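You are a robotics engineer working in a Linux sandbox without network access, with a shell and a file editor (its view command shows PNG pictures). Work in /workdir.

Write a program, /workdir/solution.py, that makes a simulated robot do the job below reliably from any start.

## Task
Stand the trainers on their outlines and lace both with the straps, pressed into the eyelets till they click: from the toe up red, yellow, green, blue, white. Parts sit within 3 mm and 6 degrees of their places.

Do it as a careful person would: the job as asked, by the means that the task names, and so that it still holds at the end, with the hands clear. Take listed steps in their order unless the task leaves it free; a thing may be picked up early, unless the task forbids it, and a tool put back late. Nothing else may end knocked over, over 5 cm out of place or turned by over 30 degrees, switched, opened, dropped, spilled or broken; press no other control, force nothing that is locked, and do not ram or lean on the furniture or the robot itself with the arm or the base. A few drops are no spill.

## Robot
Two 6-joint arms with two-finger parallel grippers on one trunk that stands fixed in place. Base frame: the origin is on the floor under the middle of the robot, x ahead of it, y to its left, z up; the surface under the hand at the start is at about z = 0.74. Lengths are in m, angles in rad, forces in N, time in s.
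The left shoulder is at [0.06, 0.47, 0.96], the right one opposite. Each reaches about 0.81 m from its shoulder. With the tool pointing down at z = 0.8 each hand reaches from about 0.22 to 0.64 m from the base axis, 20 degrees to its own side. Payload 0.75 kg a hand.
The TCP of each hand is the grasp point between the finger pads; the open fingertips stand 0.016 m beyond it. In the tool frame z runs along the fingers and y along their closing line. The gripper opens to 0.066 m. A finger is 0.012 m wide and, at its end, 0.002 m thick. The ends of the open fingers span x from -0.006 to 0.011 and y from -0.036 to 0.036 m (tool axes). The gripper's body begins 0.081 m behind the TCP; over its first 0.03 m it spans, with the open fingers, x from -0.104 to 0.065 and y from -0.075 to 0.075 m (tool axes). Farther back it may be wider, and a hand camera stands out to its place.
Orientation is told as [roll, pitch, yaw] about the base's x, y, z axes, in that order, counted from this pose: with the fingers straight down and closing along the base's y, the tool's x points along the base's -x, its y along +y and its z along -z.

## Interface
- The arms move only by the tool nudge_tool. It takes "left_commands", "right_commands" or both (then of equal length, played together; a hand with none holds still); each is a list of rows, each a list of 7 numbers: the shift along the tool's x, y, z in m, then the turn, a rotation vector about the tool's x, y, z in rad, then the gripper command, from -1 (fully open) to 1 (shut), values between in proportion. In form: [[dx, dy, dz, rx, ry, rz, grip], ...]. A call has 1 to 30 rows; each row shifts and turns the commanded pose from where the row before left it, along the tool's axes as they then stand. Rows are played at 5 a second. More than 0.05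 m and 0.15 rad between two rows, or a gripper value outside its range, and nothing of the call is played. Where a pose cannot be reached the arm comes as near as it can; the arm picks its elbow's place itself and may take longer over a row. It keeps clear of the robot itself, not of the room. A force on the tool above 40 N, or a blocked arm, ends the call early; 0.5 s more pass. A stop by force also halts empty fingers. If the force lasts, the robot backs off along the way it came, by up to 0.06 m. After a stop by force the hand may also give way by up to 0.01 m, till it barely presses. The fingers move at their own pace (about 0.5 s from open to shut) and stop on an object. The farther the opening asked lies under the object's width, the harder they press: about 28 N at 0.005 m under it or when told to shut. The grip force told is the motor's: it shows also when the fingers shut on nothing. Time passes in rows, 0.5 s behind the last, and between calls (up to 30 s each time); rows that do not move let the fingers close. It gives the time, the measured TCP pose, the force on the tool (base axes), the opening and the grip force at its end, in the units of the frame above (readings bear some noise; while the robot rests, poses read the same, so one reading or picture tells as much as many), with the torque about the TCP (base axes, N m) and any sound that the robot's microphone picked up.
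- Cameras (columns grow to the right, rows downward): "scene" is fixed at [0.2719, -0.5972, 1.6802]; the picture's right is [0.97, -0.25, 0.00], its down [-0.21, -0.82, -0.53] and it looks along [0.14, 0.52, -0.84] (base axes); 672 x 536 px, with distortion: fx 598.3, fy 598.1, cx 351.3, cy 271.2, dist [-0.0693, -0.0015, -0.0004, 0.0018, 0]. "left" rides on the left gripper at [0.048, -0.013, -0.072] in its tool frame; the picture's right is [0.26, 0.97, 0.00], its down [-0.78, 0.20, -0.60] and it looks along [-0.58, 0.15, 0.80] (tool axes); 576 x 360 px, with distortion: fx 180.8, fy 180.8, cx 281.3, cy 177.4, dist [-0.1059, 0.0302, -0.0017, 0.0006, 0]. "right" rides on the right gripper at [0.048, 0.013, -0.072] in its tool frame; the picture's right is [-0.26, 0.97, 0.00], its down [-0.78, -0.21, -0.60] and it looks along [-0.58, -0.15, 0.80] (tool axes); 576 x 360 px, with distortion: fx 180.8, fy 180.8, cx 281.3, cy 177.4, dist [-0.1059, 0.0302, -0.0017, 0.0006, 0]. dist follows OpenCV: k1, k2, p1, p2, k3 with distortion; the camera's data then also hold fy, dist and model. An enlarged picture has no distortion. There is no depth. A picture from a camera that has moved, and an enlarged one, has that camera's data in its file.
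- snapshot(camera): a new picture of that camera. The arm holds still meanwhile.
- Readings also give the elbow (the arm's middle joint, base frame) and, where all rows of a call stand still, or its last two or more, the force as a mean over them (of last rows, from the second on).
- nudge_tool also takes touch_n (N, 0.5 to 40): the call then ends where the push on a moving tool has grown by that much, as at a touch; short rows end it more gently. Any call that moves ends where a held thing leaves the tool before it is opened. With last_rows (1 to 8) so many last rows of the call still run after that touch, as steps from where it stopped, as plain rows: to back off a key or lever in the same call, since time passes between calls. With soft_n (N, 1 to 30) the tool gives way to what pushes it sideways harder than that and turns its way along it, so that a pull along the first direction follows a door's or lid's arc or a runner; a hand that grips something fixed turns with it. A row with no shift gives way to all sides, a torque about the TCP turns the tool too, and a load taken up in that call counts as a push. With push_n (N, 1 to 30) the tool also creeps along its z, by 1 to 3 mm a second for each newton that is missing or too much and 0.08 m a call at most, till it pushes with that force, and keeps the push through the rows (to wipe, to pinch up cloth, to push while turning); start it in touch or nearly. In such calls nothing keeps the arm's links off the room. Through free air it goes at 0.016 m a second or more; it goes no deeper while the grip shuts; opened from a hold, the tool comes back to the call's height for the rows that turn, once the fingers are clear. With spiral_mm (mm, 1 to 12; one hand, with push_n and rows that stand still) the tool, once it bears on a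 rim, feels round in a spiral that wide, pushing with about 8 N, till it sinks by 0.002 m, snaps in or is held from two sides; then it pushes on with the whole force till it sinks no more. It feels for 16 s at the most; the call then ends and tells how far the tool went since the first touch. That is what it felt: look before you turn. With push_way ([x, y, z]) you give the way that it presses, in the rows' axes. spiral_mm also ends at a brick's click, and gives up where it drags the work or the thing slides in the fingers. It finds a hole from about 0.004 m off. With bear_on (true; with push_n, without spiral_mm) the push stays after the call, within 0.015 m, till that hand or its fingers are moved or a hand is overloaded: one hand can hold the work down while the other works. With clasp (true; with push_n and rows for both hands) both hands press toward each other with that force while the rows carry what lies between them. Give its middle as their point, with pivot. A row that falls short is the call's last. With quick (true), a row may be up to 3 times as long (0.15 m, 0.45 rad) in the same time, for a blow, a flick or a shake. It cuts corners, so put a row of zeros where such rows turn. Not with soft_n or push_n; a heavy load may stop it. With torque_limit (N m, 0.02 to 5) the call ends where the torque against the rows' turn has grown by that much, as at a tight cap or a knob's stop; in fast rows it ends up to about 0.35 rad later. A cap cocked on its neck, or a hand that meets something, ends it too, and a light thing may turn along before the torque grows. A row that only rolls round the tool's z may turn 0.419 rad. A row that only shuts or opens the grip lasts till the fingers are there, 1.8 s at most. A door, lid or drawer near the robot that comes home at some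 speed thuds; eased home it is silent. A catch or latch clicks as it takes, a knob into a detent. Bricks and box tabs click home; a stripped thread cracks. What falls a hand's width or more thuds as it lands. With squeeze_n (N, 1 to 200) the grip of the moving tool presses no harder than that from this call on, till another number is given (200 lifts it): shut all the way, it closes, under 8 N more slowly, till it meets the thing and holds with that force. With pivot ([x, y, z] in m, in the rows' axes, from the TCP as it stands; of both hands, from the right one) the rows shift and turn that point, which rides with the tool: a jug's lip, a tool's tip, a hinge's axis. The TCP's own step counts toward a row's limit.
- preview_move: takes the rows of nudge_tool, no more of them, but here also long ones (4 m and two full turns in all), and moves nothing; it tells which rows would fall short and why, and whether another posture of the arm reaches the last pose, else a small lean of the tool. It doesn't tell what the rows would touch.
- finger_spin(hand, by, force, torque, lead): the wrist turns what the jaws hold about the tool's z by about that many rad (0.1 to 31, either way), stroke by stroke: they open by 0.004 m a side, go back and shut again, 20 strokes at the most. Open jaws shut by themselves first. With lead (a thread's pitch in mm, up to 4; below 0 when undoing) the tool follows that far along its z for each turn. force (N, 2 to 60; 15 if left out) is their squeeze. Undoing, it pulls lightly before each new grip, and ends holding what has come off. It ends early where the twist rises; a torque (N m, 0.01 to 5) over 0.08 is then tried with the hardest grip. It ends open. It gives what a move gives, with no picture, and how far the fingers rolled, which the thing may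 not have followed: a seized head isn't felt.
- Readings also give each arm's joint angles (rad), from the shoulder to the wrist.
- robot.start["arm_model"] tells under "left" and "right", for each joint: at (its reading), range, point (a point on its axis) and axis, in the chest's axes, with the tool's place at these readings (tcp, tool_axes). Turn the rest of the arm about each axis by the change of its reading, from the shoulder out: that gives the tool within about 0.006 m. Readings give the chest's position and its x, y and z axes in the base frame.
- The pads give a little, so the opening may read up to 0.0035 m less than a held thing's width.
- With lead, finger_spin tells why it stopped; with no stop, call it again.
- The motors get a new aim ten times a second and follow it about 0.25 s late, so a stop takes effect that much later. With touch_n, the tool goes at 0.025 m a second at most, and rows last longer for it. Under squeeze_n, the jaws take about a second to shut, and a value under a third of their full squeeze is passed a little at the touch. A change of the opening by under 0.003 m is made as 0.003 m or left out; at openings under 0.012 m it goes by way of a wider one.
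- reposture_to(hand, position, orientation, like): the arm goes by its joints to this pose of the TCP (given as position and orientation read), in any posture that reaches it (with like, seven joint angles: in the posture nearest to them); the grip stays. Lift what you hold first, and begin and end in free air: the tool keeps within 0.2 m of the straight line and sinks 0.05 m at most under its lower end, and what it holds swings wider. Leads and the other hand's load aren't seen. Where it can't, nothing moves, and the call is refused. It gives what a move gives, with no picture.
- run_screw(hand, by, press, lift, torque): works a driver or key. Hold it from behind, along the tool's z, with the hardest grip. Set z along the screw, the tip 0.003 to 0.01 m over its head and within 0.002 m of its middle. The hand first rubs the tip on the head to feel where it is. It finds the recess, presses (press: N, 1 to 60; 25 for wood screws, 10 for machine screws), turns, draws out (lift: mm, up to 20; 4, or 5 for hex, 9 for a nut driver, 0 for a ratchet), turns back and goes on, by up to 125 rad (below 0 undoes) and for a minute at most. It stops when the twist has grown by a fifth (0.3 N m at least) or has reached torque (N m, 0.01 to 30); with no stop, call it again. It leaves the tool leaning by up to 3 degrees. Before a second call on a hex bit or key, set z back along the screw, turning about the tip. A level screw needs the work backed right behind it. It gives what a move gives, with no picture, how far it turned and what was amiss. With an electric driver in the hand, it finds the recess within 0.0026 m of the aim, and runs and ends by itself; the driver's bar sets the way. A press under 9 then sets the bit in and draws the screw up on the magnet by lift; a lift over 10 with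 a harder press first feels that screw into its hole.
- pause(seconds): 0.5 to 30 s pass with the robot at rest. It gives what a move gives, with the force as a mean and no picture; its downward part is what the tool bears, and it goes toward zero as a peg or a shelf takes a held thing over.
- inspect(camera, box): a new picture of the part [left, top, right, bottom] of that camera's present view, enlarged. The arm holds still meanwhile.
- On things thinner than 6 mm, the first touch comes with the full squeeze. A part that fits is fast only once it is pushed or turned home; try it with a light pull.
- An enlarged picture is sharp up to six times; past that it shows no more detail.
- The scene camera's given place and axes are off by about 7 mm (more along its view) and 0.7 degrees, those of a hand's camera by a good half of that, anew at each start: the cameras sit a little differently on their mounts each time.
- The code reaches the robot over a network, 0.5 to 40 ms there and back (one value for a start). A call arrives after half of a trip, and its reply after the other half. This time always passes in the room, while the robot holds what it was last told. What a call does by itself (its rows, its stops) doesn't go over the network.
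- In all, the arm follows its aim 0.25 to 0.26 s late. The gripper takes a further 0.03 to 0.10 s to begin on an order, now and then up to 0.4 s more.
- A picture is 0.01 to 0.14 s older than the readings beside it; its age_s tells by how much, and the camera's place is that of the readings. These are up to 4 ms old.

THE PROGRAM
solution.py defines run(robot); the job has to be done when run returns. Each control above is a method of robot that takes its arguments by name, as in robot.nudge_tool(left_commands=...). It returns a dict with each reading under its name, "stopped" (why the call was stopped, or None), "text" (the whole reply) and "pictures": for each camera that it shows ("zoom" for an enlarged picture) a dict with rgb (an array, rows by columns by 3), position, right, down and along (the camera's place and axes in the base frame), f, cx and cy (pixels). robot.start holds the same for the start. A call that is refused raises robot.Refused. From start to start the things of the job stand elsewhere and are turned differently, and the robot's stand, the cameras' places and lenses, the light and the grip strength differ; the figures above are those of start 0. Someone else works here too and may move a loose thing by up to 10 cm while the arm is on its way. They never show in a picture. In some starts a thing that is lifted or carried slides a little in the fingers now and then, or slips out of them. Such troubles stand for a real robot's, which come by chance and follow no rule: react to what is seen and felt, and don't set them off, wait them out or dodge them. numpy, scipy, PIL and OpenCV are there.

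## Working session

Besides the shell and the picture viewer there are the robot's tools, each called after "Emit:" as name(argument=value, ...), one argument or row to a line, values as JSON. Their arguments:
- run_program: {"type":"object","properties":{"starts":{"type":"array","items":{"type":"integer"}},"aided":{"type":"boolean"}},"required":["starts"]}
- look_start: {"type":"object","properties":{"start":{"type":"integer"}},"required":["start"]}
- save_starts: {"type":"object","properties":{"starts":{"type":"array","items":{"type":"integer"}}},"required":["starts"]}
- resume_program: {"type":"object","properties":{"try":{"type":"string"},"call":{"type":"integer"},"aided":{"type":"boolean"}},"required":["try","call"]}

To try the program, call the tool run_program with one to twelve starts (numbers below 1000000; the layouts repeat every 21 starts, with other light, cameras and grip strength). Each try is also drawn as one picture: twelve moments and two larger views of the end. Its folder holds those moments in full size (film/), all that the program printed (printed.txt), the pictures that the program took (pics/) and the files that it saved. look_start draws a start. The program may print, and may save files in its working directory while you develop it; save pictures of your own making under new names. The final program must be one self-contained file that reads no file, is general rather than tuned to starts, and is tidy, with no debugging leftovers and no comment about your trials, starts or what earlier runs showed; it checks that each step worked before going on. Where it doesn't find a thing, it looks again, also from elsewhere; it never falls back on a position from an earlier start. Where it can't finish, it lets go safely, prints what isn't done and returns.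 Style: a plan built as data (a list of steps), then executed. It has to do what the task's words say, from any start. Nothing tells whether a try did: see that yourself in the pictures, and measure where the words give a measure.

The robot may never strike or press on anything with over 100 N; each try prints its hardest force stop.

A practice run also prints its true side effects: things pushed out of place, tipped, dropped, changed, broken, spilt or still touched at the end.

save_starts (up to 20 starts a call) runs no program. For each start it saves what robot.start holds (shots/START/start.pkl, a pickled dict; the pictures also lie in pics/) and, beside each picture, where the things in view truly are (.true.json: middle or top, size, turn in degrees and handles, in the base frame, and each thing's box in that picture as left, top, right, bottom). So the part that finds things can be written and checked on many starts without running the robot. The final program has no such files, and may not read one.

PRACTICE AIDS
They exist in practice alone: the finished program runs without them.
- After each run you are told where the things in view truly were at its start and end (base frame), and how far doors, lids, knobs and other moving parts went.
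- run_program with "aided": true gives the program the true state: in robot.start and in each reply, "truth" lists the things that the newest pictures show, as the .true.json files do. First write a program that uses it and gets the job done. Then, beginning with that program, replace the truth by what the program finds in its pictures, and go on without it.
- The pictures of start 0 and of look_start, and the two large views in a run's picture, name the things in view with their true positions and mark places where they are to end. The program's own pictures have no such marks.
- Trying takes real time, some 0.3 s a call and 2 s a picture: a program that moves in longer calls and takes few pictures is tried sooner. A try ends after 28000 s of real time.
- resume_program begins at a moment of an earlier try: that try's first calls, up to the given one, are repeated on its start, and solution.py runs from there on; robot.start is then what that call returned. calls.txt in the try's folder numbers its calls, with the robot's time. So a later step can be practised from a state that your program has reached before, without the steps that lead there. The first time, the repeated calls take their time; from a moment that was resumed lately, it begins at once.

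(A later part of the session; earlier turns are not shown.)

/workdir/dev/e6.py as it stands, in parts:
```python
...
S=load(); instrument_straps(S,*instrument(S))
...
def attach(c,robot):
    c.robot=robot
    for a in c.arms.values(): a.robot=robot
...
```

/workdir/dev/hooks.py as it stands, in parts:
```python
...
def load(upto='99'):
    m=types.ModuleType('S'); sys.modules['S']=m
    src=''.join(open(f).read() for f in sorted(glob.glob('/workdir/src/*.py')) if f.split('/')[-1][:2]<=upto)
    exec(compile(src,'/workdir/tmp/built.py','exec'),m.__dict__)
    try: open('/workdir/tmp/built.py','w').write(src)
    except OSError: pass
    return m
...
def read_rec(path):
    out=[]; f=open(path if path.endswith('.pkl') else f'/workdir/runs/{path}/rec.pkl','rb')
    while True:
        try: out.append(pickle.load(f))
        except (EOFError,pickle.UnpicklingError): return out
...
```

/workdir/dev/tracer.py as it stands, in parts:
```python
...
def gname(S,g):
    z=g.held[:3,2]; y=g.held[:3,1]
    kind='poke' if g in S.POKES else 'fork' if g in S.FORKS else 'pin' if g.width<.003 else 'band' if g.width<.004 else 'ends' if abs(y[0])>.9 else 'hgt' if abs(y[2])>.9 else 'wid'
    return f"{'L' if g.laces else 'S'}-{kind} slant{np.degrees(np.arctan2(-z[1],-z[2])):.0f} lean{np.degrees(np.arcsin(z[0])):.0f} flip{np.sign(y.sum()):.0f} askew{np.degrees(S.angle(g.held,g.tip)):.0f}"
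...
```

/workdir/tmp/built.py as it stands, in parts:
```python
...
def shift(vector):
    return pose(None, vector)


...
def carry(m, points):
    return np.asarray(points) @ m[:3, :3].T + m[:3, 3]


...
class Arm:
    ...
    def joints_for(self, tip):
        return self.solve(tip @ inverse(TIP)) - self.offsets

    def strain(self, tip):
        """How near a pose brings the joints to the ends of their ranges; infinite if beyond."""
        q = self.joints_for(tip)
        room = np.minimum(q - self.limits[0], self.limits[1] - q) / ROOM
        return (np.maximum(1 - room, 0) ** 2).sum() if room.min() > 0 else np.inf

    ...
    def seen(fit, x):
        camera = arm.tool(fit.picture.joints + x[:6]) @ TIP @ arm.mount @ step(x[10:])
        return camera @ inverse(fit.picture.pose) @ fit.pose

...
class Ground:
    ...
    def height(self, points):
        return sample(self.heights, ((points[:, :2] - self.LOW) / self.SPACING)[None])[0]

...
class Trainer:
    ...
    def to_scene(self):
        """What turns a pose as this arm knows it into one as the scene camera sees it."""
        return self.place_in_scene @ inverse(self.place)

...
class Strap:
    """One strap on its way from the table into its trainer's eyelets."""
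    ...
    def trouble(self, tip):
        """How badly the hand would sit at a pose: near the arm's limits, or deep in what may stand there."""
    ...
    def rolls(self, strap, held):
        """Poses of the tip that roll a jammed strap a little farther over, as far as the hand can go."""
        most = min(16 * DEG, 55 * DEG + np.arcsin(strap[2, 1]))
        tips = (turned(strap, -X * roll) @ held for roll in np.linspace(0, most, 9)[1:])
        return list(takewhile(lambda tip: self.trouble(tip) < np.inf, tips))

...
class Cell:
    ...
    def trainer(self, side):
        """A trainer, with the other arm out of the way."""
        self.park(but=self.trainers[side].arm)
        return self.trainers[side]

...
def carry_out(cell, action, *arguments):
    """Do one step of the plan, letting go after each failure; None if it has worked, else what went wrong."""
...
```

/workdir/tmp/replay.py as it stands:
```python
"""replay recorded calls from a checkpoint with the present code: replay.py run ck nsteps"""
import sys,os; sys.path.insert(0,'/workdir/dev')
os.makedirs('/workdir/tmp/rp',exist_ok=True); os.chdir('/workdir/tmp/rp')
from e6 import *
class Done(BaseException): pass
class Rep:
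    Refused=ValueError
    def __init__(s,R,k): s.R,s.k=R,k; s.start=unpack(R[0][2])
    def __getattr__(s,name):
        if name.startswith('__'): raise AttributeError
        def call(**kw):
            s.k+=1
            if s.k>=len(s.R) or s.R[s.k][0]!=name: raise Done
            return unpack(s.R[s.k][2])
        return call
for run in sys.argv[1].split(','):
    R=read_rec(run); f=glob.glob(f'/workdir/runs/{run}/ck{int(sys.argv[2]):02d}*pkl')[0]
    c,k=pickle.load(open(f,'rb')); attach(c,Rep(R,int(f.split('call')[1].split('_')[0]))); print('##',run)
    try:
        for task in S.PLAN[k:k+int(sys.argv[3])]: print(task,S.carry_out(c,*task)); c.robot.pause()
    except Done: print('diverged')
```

```bash
cd /workdir && cat > tmp/choose3.py <<'EOF'
"""show the options at the n-th choose_grasp of a replayed step: run ck n"""
import sys; args=sys.argv[1:]
exec(open('/workdir/tmp/replay.py').read().split('for run in')[0])
import io,contextlib
out=[];cnt=[0];old=S.Strap.cheapest_free
def cf(s,options):
    cnt[0]+=1
    if cnt[0]<int(args[2]): return old(s,options)
    o=sorted(options,key=lambda x:x[0]); seen={}
    for c,tip,st,g in o:
        n=gname(S,g); kind=n.split()[0]; seen[kind]=seen.get(kind,0)+1
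        if seen[kind]<=(4 if 'fork' in kind else 2):
            P=S.carry(s.trainer.to_scene@tip,S.REACHING); room=P[:,2]-S.TABLE-s.cell.ground.height(P)
            out.append(f'{c:.2f} {n} y{st[:3,1].round(1)} trouble {s.trouble(tip):.2f} strain {s.arm.strain(tip):.2f} {s.arm.strain(tip@S.shift(-S.Z*.045)):.2f} q{s.arm.joints_for(tip).round(2)} n {(room<.008).sum()}'+(f' rolls {len(s.rolls(st,g.tip))}' if g in S.FORKS else ''))
    out.append(str(s.arm.limits.round(2))); out.append(str(np.degrees(s.arm.offsets).round(1))); raise Done
S.Strap.cheapest_free=cf
run=args[0]; R=read_rec(run); f=glob.glob(f'/workdir/runs/{run}/ck{int(args[1]):02d}*pkl')[0]
c,k=pickle.load(open(f,'rb')); attach(c,Rep(R,int(f.split('call')[1].split('_')[0])))
with contextlib.redirect_stdout(io.StringIO()):
    try: S.carry_out(c,*S.PLAN[k])
    except Done: pass
print('\n'.join(out))
EOF
python tmp/choose3.py 062_start60 10 3 | sed 's/  */ /g'; ls runs/062_start60 | grep -E "yellow_seek" | sed -n 2,3p
```

```text
0.31 S-wid slant-0 lean15 flip-1 askew0 y[-1. 0.2 -0. ] trouble 0.00 strain 0.00 0.00 q[-0.56 0.6 1.71 0.4 0.85 1.05] n 0
0.31 S-wid slant0 lean-15 flip1 askew0 y[ 1. -0.2 0. ] trouble 0.00 strain 0.00 0.00 q[-0.56 0.6 1.71 0.4 0.85 1.05] n 0
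0.34 S-ends slant25 lean0 flip-1 askew0 y[ 1. -0.2 0. ] trouble 0.00 strain 0.00 0.00 q[-0.4 0.83 1.28 -0. 1.36 -0.11] n 0
0.49 S-ends slant25 lean0 flip-1 askew10 y[ 1. -0.2 0. ] trouble 0.00 strain 0.00 0.00 q[-0.47 0.86 1.24 0.14 1.41 -0.19] n 0
2.14 S-fork slant0 lean-0 flip1 askew0 y[ 1. -0.2 0. ] trouble 7.32 strain 0.00 0.00 q[-0.43 0.56 1.78 0.08 0.71 1.38] n 21 rolls 8
2.52 S-fork slant0 lean-0 flip-1 askew0 y[-1. 0.2 -0. ] trouble 7.32 strain 0.00 0.00 q[-0.43 0.56 1.78 0.08 0.71 1.38] n 21 rolls 8
8.23 S-fork slant0 lean-0 flip1 askew0 y[-1. 0.2 -0. ] trouble 13.03 strain 0.00 0.00 q[-0.42 0.56 1.78 0.08 0.71 -1.75] n 63 rolls 8
8.63 S-fork slant0 lean-0 flip-1 askew0 y[ 1. -0.2 0. ] trouble 13.03 strain 0.00 0.00 q[-0.42 0.56 1.78 0.08 0.71 -1.75] n 63 rolls 8
15.73 L-ends slant46 lean0 flip-1 askew0 y[-1. 0.2 -0. ] trouble 15.53 strain 0.00 0.00 q[-0.52 0.49 2.37 2.75 0.53 0.22] n 34
15.91 L-ends slant46 lean0 flip1 askew0 y[-1. 0.2 -0. ] trouble 15.88 strain 0.18 0.06 q[-0.52 0.48 2.36 2.75 0.51 -2.91] n 31
inf S-hgt slant90 lean0 flip1 askew0 y[-1. 0.2 -0. ] trouble inf strain 0.08 0.04 q[-0.57 1.08 2.28 2.84 1.77 -1.58] n 341
inf S-hgt slant90 lean0 flip1 askew10 y[-1. 0.2 -0. ] trouble inf strain 0.94 inf q[-0.56 1.21 2.16 2.84 1.96 -1.58] n 500
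inf S-band slant90 lean0 flip1 askew0 y[-1. 0.2 -0. ] trouble inf strain 0.25 0.19 q[-0.51 1.1 2.28 2.9 1.79 -1.78] n 329
inf S-band slant90 lean0 flip1 askew10 y[-1. 0.2 -0. ] trouble inf strain inf inf q[-0.53 1.22 2.16 2.83 1.96 -1.8 ] n 499
inf S-pin slant60 lean0 flip1 askew0 y[-1. 0.2 -0. ] trouble inf strain inf inf q[-0.44 0.73 2.41 2.96 1.03 -3.07] n 137
inf S-pin slant60 lean0 flip1 askew10 y[-1. 0.2 -0. ] trouble inf strain 0.41 0.61 q[-0.58 0.74 2.37 2.62 1.02 -2.96] n 85
inf S-poke slant-69 lean0 flip1 askew0 y[-1. 0.2 -0. ] trouble inf strain inf inf q[-0.36 1.54 0.19 -0.14 2.5 -1.75] n 48
inf S-poke slant-69 lean0 flip-1 askew0 y[-1. 0.2 -0. ] trouble inf strain inf inf q[-0.37 1.54 0.19 -0.15 2.5 1.38] n 48
[[-3.05 -1.81 0.3 -3.05 0.1 -3.05]
 [ 3.05 1.22 3.1 3.05 2.2 3.05]]
[-0. -0.1 0.2 -1.6 3.2 -2. ]
o196_479s_yellow_seek68.jpg
o201_500s_yellow_seek72.jpg
```

```bash
cd /workdir; wc -l src/*.py; cat solution.py; ls runs | tail -5; cat src/80_strap.py
```

```text
  106 src/10_geometry.py
  177 src/20_shapes.py
  275 src/30_vision.py
  355 src/40_arm.py
   46 src/50_calibration.py
  174 src/60_spotting.py
  188 src/70_trainer.py
   90 src/75_grasps.py
  478 src/80_strap.py
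  148 src/90_main.py
 2037 total
import sys; sys.path.insert(0,'/workdir/dev'); import e23
def run(robot): e23.run(robot)
065_start89
066_start89
067_start89
068_start89
069_start89
# ------------------------------------------------------------------ straps

class Strap:
    """One strap on its way from the table into its trainer's eyelets."""

    def __init__(self, trainer, colour):
        self.trainer, self.colour, self.arm, self.cell = trainer, colour, trainer.arm, trainer.cell
        self.name = f"{colour} strap of the {trainer.name}"
        self.solid, self.row = STRAPS[colour], COLOURS.index(colour)
        self.pose = self.held = self.kerbs = self.lever_way = None
        self.across = OUTLINES_APART / 2
        self.disturbed, self.jams, self.tried, self.clicks_before = False, 0, [], 0
        self.eyelets_seen = self.eyelets_missing = False

    @property
    def seat(self):
        """The strap's pose once it has clicked in."""
        return self.trainer.pose @ self.trainer.seats[self.colour]

    @property
    def rests(self):
        return FALLEN if self.disturbed else RESTS

    # Finding it

    def is_fair_game(self, strap):
        """Whether a place is within this arm's share of the table; only what fell can be on the board."""
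        x, y, z = between(self.trainer.place, strap)[:3] * [1, self.arm.side, 1]
        on_board = abs(x) < 0.17 and y < 0.06
        return y > -(self.across if z < 0.035 else 0.06) and x < 0.24 and (self.disturbed or not on_board)

    def is_over_trainer(self):
        return self.pose is not None and (abs(between(self.trainer.place, self.pose)[:3] - 0.13 * Z)
                                          < [0.17, 0.07, 0.095]).all()

    def is_at_seat(self, strap, within=6 * MM):
        return gap(self.seat, strap) < within and min(
            angle(self.seat, end) for end in (strap, strap @ HALF_TURN)) < 14 * DEG

    def trainer_under(self, strap):
        """The trainer's pose if the strap, at this pose, is fast in it."""
        return shift(strap[:3, 3] - carry(self.seat, SEAT_SLIP)) @ self.trainer.pose

    def is_seated(self):
        """Look whether the strap stands in its eyelets; if so, it also tells where the trainer is."""
        picture = self.arm.look(carry(self.seat, self.solid.points), 0.018)
        picture.evens_out_light = False
        moved = slide(picture, self.solid, self.colour, self.seat, 0.007)[0] / picture.pixels_per_metre(self.seat[:3, 3])
        fit = max((Fit(picture, SEATED[self.colour], self.colour, guess, spread(5, 4), 2 * MM)
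                   for guess in (self.seat, shift(picture.pose[:3, :2] @ moved) @ self.seat)),
                  key=lambda fit: fit.support)
        if fit.support > 0.6 and self.is_at_seat(fit.pose, 9 * MM):
            self.trainer.pose = self.trainer_under(fit.pose)
        return fit.support > 0.25 and self.is_at_seat(fit.pose)

    def scene_hints(self, afresh):
        """Where the scene camera suggests such a strap, the likeliest first."""
        scene, hints = self.cell.survey(afresh), []
        near = carry(self.trainer.place_in_scene, [-0.05, self.arm.side * 0.17, TABLE - BOARD])
        for score, guesses in spot_straps(scene, self.colour, near, 0.45, self.rests):
            strap = inverse(self.trainer.to_scene) @ guesses[0]
            if self.is_fair_game(strap) and len(hints) < 10:
                score += fit_resting(scene, self.colour, guesses[:3]).support
                score += 0.2 * self.cell.ground.surrounds(guesses[0][:3, 3])
                outward = self.arm.side * between(self.trainer.place, strap)[1]
                hints.append((score + 3 * min(outward, 0.04), strap[:3, 3]))
        return [place for _, place in sorted(hints, key=lambda hint: -hint[0])]

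    def places_to_look(self):
        """Where it last was, where the scene camera suggests, and then all round; with the ways it may rest there."""
        on_trainer = self.seat[:3, 3], TUMBLED
        if self.is_over_trainer():
            yield on_trainer
        if self.pose is None:
            yield from ((place, self.rests) for place in self.scene_hints(False)[:1])
        else:
            yield np.r_[self.pose[:2, 3], TABLE], self.rests
        yield from ((place, self.rests) for place in self.scene_hints(True)[:3])
        if self.disturbed:
            yield on_trainer
        for x, y in ((0.12, 0.18), (0.08, 0.35), (-0.07, 0.33), (-0.07, 0.17), (-0.24, 0.33),
                     (-0.24, 0.15), (-0.25, -0.03), (-0.1, 0), (0.1, 0)):
            yield carry(self.trainer.place, [x, self.arm.side * y, TABLE - BOARD]), self.rests

    def confirm(self, picture, guesses):
        """Take a closer look at what may be the strap; True if it is."""
        if self.jams and gap(guesses[0], self.pose) < 0.03:
            guesses = guesses + [turned(self.pose, -X * roll * DEG) for roll in (0, 12, 25)]
        fit = fit_resting(picture, self.colour, guesses, self.disturbed)
        if fit.support < 0.4:
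            return False
        picture = self.arm.look(fit.pose[:3, 3], 0.05)
        fit = fit_resting(picture, self.colour, [fit.pose], self.disturbed)
        if fit.support < 0.6 or fit.count < 60 or not has_ends(picture, self.colour, fit.pose):
            return False
        self.pose, self.kerbs = fit.pose, Kerbs(picture, fit.pose[:3, 3])
        self.look_round()
        return True

    def look_round(self):
        """See what stands round a strap on the table, where the scene camera cannot."""
        ground, to_scene = self.cell.ground, self.trainer.to_scene
        if self.pose[2, 3] < RACK and ground.height(carry(to_scene @ self.pose, self.solid.points)).max() > 0.06:
            picture = self.arm.look(self.pose[:3, 3], 0.14)
            picture.pose = to_scene @ picture.pose
            ground.carve(picture, carry(to_scene, self.pose[:3, 3] + 0.6 * SURROUNDINGS))

    def seek_near(self, place, rests):
        """Look down on a place; True if the strap is there or thereabouts."""
        away = place - self.arm.shoulder
        if not self.arm.view(place, 10 * DEG, np.arctan2(away[1], away[0]), 0.2, lead=10 * DEG):
            return False
        for radius in (0.05, 0.14):
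            picture = self.arm.look(place, radius)
            for _, guesses in spot_straps(picture, self.colour, place, radius + 0.04, rests)[:4]:
                if self.is_fair_game(guesses[0]) and self.confirm(picture, guesses):
                    return True
        return False

    def find(self):
        """Find the strap, on this arm's half of the table if it is there."""
        if self.is_over_trainer() and self.trainer.view() and self.is_seated():
            self.pose = self.seat
            return
        for across in (self.across, 0.18):
            self.across = across
            if any(self.seek_near(*spot) for spot in self.places_to_look()):
                return
        raise Failed(f"the {self.name} was not found")

    def track(self):
        """Measure the resting strap again from close by; False if it is no longer there."""
        picture = self.arm.look(carry(self.pose, self.solid.points), 0.012)
        block = carry(self.pose, BLOCK)
        moved = picture.project(block) + slide(picture, self.solid, self.colour, self.pose, 0.009)[0]
        guess = shift(picture.on_level([moved], block[2])[0] - block) @ self.pose
        fit = fit_resting(picture, self.colour, [guess], self.disturbed)
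        if fit.support < 0.5:
            return False
        self.pose = fit.pose
        return True

    # Taking it

    def trouble(self, tip):
        """How badly the hand would sit at a pose: near the arm's limits, or deep in what may stand there."""
        if tip[2, 2] > -np.cos(57 * DEG):
            return np.inf
        strain = self.arm.strain(tip) + self.arm.strain(tip @ shift(-Z * 0.045))
        if strain == np.inf:
            return strain
        points = carry(self.trainer.to_scene @ tip, REACHING)
        room = points[:, 2] - TABLE - self.cell.ground.height(points)
        return 0.15 * strain + 10 * np.maximum(0.008 - room, 0).sum()

    def lacing_strain(self, held):
        return sum(self.arm.strain(shift(Z * height) @ self.seat @ held) for height in (0, 0.03))

    def lacing_grasps(self):
        """The grasps that can set this strap into its eyelets, each with its cost."""
        costs = {grasp: grasp.cost + 0.3 * self.lacing_strain(grasp.held) for grasp in GRASPS[self.colour]
                 if grasp.laces}
        return {grasp: cost for grasp, cost in costs.items() if cost < np.inf}

    def cheapest_free(self, options):
        """Of options (cost, tip, ...), the cheapest at which the arm keeps clear of the robot itself."""
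        blocked = []
        for option in sorted((option for option in options if option[0] < np.inf), key=lambda option: option[0]):
            tip = option[1]
            if len(blocked) < 40 and not any(gap(tip, other) < 0.02 and angle(tip, other) < 0.25 for other in blocked):
                if self.arm.is_free(tip @ shift(-Z * 0.045), shift(-Z * 0.003) @ tip):
                    return option
                blocked.append(tip)
        raise Failed(f"the {self.name} is out of reach")

    def rolls(self, strap, held):
        """Poses of the tip that roll a jammed strap a little farther over, as far as the hand can go."""
        most = min(16 * DEG, 55 * DEG + np.arcsin(strap[2, 1]))
        tips = (turned(strap, -X * roll) @ held for roll in np.linspace(0, most, 9)[1:])
        return list(takewhile(lambda tip: self.trouble(tip) < np.inf, tips))

    def lever_cost(self, strap, grasp):
        """How ill a fork or poke suits: it should roll the strap over the rack, always the same way, within reach."""
        if grasp in POKES:
            return -4.45 if strap[2, 1] < -0.2 else np.inf
        cost = -0.1 * len(self.rolls(strap, grasp.tip))
        if self.lever_way is not None:
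            return cost - 2 - 2 * (self.lever_way @ strap[:3, 1] > 0)
        ahead = carry(strap, lattice([-0.03, 0.008, 0], [0.03, 0.03, 0], 0.004))
        return (cost - 2 - 3 * (self.kerbs.inside(ahead) > 0).mean()
                + min(self.trouble(turned(strap, -X * 40 * DEG) @ grasp.tip), 1))

    def choose_grasp(self):
        """The best grasp; the strap's pose is turned end for end if that suits it."""
        def option(strap, grasp, cost):
            tip = strap @ grasp.tip
            cost += self.trouble(tip)
            if cost < np.inf:
                if self.kerbs and strap[2, 3] < TABLE + 0.011:
                    intrusion = self.kerbs.intrusion(carry(tip, FINGER_ENDS[grasp.width]))
                    cost += np.interp(intrusion / MM, [-2.5, 1.5, 14], [0, 0.8, 25])
                cost += (0.5 + 0.2 * cost) * sum(gap(tip, other) < 0.01 and angle(tip, other) < 25 * DEG
                                                 for other in self.tried)
                if grasp in FORKS + POKES:
                    cost += self.lever_cost(strap, grasp)
            return cost, tip, strap, grasp

        costs = self.lacing_grasps()
        if not self.is_at_seat(self.pose):
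            costs |= {grasp: grasp.cost for grasp in GRASPS[self.colour] if not grasp.laces}
        if self.jams and self.is_on_rack() and self.pose[2, 2] > 0.72:
            costs |= dict.fromkeys(FORKS + POKES, 0.0)
        ends = [self.seat] if self.is_at_seat(self.pose) else [self.pose, self.pose @ HALF_TURN]
        _, _, self.pose, grasp = self.cheapest_free(option(strap, *entry) for strap in ends for entry in costs.items())
        return grasp

    def close_in(self, grasp, opening):
        """Bring the fingers to the strap, looking as they go; False if that did not work."""
        arm = self.arm
        arm.set_opening(opening)
        for back, go in ((0.045, arm.travel), (0.024, arm.move), (0.013, arm.move), (0.009, arm.move)):
            target = self.pose @ grasp.tip @ shift(-Z * back)
            if not arm.reaches(target):
                return False
            go(target)
            if not self.track():
                return False
            miss = np.hypot(*between(self.pose @ grasp.tip, arm.tip)[:2])
            if back < 0.02 and miss < 1.6 * MM:
                break
        if miss > 4 * MM:
            return False
        target = shift(-Z * MM) @ self.pose @ grasp.tip @ shift(Z * 0.5 * MM)
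        arm.follow(arm.line(target, 0.004), rest=1, learn=False)
        return True

    def pinch(self, grasp):
        """Shut the fingers on the strap; False if that did not work."""
        arm = self.arm
        if not self.close_in(grasp, grasp.width + PLAY):
            return False
        arm.work_fingers(0)
        self.held = grasp.held
        return arm.holds() and grasp.width - 3 * MM < arm.opening < max(grasp.width + 1.5 * MM, 8.5 * MM)

    def check_hold(self, doubt=spread([0.5, 1, 1], [4, 1.5, 1.5]), also=()):
        """See how the strap sits in the fingers; the picture, or None if it has gone."""
        arm = self.arm
        self.pose = arm.tip @ inverse(self.held)
        if not arm.holds():
            return None
        picture = arm.look(np.vstack([carry(self.pose, self.solid.points), *also]), 0.008)
        picture.evens_out_light = False
        fit = fit_held(picture, self.colour, self.pose, doubt)
        if fit.support > 0.4:
            self.pose = fit.pose
            self.held = inverse(self.pose) @ arm.tip
        picture.hide(self.solid, self.pose)
        return picture

    def is_on_rack(self):
        return -0.006 < self.pose[2, 3] - RACK < 0.012

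    def lift(self):
        """Pull gently upward for as long as the strap comes along; False if it is jammed or has gone."""
        arm = self.arm
        if self.is_over_trainer():
            arm.ease(0.01 * unit(self.pose[:3, 2] * [1, 1, 0] + 0.5 * Z), 0.004)
        for _ in range(5):
            rise = arm.ease(Z * min(0.03 + 0.003 * self.jams, 0.045), 0.008)
            if rise < 0.004 or not arm.holds():
                break
            if rise > 0.02:
                return self.check_hold(spread([1, 2, 2], [8, 3, 3])) is not None
        self.jams += self.is_on_rack()
        return False

    def lever(self):
        """Roll the hand, with the block between the fingers, and push it sideways."""
        arm, self.lever_way = self.arm, self.pose[:3, 1]
        tips = self.rolls(self.pose, inverse(self.pose) @ arm.tip) or [arm.tip]
        arm.follow([arm.joints_for(tip) for tip in tips], rest=1, learn=False)
        arm.shove(unit(self.pose[:3, :3] @ [0, 1, -0.15]))

    def poke(self, grasp):
        """Push a strap that already leans farther over, with the shut fingers."""
        arm = self.arm
        if self.close_in(grasp, 0):
            arm.shove(unit(self.pose[:3, 1] + arm.tip[:3, 2]))
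            arm.ease(-0.02 * arm.tip[:3, 2], 0.008)

    def take(self):
        """Pinch the strap and, unless it stands in its eyelets, lift it; False if that did not work."""
        grasp = self.choose_grasp()
        tip = self.pose @ grasp.tip
        if grasp in POKES:
            self.poke(grasp)
        if grasp in POKES or not self.pinch(grasp):
            self.tried.append(tip)
            return False
        self.disturbed = True
        if grasp in FORKS and self.jams > 1:
            self.lever()
        return self.is_at_seat(self.pose) or self.lift()

    def ways_to_lay(self, place, yaw):
        """Poses in which the held strap can be left, each with a toll: on its side, or about to keel over."""
        turns = [(toll, flat(*place, yaw) @ pose(rot(X * roll * DEG)) @ end)
                 for roll, toll in ((90, 0), (55, 0.3), (125, 0.3), (30, 0.4)) for end in (np.eye(4), HALF_TURN)]
        anyhow = frame(-Z, heading(yaw), place) @ inverse(self.held)
        for toll, strap in turns + [(2.0, anyhow)]:
            lowest = min(carry(strap, self.solid.points)[:, 2].min(), (strap @ self.held)[2, 3])
            yield toll, shift(Z * (TABLE - lowest)) @ strap

    def places_aside(self):
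        """Ways to leave the held strap on bare table, where it can be taken for lacing."""
        grasps = self.lacing_grasps()
        for x, y in lattice([-0.28, 0.03], [-0.02, 0.24], 0.036):
            place = carry(self.trainer.place, [x, self.arm.side * y, 0]) * [1, 1, 0]
            around = carry(self.trainer.to_scene, place + np.vstack([circle(12) * r for r in (0.015, 0.03, 0.045)]))
            clutter = 30 * self.cell.ground.height(around).mean()
            for yaw in np.arange(0, 360, 20) * DEG if clutter < 0.5 else ():
                lying = flat(*place, yaw) @ LYING
                cost = clutter + 0.1 * np.hypot(x + 0.1, y - 0.13) + min(
                    cost + self.trouble(end @ grasp.tip)
                    for grasp, cost in grasps.items() for end in (lying, lying @ HALF_TURN))
                for toll, strap in self.ways_to_lay(place, yaw) if cost < np.inf else ():
                    yield cost + toll + self.trouble(strap @ self.held), strap @ self.held, strap

    def put_aside(self):
        """Leave the held strap where it can be taken for lacing; whether its pose is still known."""
        arm = self.arm
        _, _, strap = self.cheapest_free(self.places_aside())
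        arm.travel(shift(Z * 0.02) @ strap @ self.held)
        self.jams, self.tried, self.kerbs, self.lever_way = 0, [], None, None
        if self.check_hold() is None:
            return False
        arm.follow(arm.line(shift(-Z * MM) @ strap @ self.held, 0.005), rest=1, learn=False)
        self.pose = arm.tip @ inverse(self.held)
        self.pose[2, 3] = strap[2, 3]
        arm.release()
        return abs(strap[2, 1]) > 0.98 and abs(strap[2, 0]) < 0.03

    # Lacing it

    def is_fit_to_lace(self):
        """Whether the strap is held squarely, by its block's ends, with the eyelets to come in view."""
        slant = np.arctan2(-self.held[1, 2], -self.held[2, 2])
        return (38 * DEG < slant < 69 * DEG and abs(self.held[0, 1]) > np.cos(10 * DEG)
                and self.arm.opening > 0.012 and self.lacing_strain(self.held) < np.inf)

    def measure(self):
        """See the held strap and the eyelets together; its shift and turn from its seat, or None."""
        trainer = self.trainer
        picture = self.check_hold(also=carry(trainer.pose, trainer.eyelets.pairs[self.row:self.row + 3]))
        if picture is None:
            return None
        for guess in [trainer.pose] + [self.trainer_under(self.pose)] * (self.clicks > 0):
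            fit = trainer.fit(picture, guess, spread(4, 0.7))
            self.eyelets_seen = fit.support > 0.55 and fit.count > 20 and between(trainer.place, fit.pose)[2] < 8 * MM
            if self.eyelets_seen:
                trainer.pose, self.eyelets_missing = fit.pose, False
                break
        return between(self.seat, self.pose)

    def lead_to(self, before, above, go=None, **options):
        """Move the held strap to a place before and above its seat, in millimetres, and measure."""
        (go or self.arm.move)(self.seat @ shift(MM * np.array([0, before, above])) @ self.held, **options)
        return self.measure()

    def line_up(self):
        """Bring the pins to just over the eyelets; False if the strap has gone or sits badly."""
        for before, above in ((4, 17), (0, 12), (0, 11), (0, 10.5), (0, 10)):
            off = self.lead_to(before, above, stride=0.004)
            if off is None or not self.is_fit_to_lace():
                return False
            if self.eyelets_seen and np.hypot(*off[:2]) < 1.3 * MM and abs(off[5]) < 1.5 * DEG:
                break
        return not self.eyelets_missing

    @property
    def clicks(self):
        """1 once this strap has clicked in, -1 if another one has popped out instead."""
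        return self.arm.clicks - self.clicks_before

    def press(self, hardest):
        """Push the threaded strap straight down, harder and harder, till something is heard."""
        arm = self.arm
        aim, start, leads = arm.aim, arm.tip, arm.leads_for(-Z, arm.joints)
        for force in range(4, hardest + 1, 4):
            if self.clicks or gap(arm.tip, start) > 5 * MM:
                break
            if arm.play([aim + force * leads] * 2)["stopped"]:
                break
        arm.rest()

    def withstands_pull(self, aside):
        """Try the strap with a light pull, up and aside, and ease off again if it stays in."""
        start, clicks = self.arm.tip, self.clicks
        self.arm.ease(Z * 0.008 + aside, 0.004)
        off = self.measure()
        if off is not None and self.eyelets_seen:
            fast = off[2] < (3 if self.clicks > 0 else 0.7) * MM
        else:
            fast = self.clicks > 0
        if fast:
            self.arm.ease(-Z * (max((self.arm.tip - start)[2, 3], 0) + MM), 0.004)
            if self.measure() is not None and not self.eyelets_seen and self.clicks >= clicks:
                self.trainer.pose = self.trainer_under(self.pose)
        return fast and self.clicks >= clicks

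    def secure(self):
        """Try the pressed strap and let go; False, with the strap drawn out, if it is not fast.

        The last strap also serves to draw the trainer into the middle of its outline.
        """
        trainer, aside = self.trainer, np.zeros(3)
        for _ in range(4):
            if not self.withstands_pull(aside):
                self.arm.ease(Z * 0.008, 0.004)
                return False
            if len(trainer.laced) < len(COLOURS) - 1 or np.linalg.norm(trainer.way_home()) < 1.3 * MM:
                break
            aside = 0.5 * aside + trainer.way_home()
        self.arm.release()
        return True

    def thread(self):
        """Lower the pins into the eyelets and press the strap home; False if that did not work.

        A strap that already stands in them counts as fast unless it is seen or heard to come out.
        """
        self.clicks_before = self.arm.clicks
        if self.is_at_seat(self.pose):
            self.press(24)
            self.clicks_before = self.arm.clicks - 1
            if self.secure():
                return True
        self.eyelets_missing, self.clicks_before = True, self.arm.clicks
        if self.lead_to(12, 26, self.arm.travel) is None:
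            return False
        for hardest in (16, 20, 24, 24, 28):
            if not self.line_up() or self.clicks < 0:
                return False
            if self.eyelets_seen:
                self.clicks_before = self.arm.clicks
            off = self.lead_to(0, -1.5, stride=0.003, learn=False)
            if off is None:
                return False
            threaded = np.hypot(*off[:2]) < 2.6 * MM and off[2] < 4 * MM and abs(off[3]) < 8 * DEG
            self.press(hardest if threaded else 0)
            if self.secure():
                return True
        return False

    def lace(self):
        """Take the strap, set it into its eyelets and press it home; it is laid aside if another one pops out."""
        known = False
        for _ in range(14):
            if not known:
                self.find()
            taken = self.take()
            if taken and self.is_fit_to_lace() and self.thread():
                self.trainer.laced.append(self.colour)
                return
            known = False
            if taken and self.arm.holds():
                known = self.put_aside()
                if self.eyelets_missing:
                    self.eyelets_missing = known = False
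                    self.trainer.stand()
            if self.arm.grip == 1:
                self.arm.release()
            if self.cell.has_popped():
                return
        raise Failed(f"the {self.name} is not laced")
```

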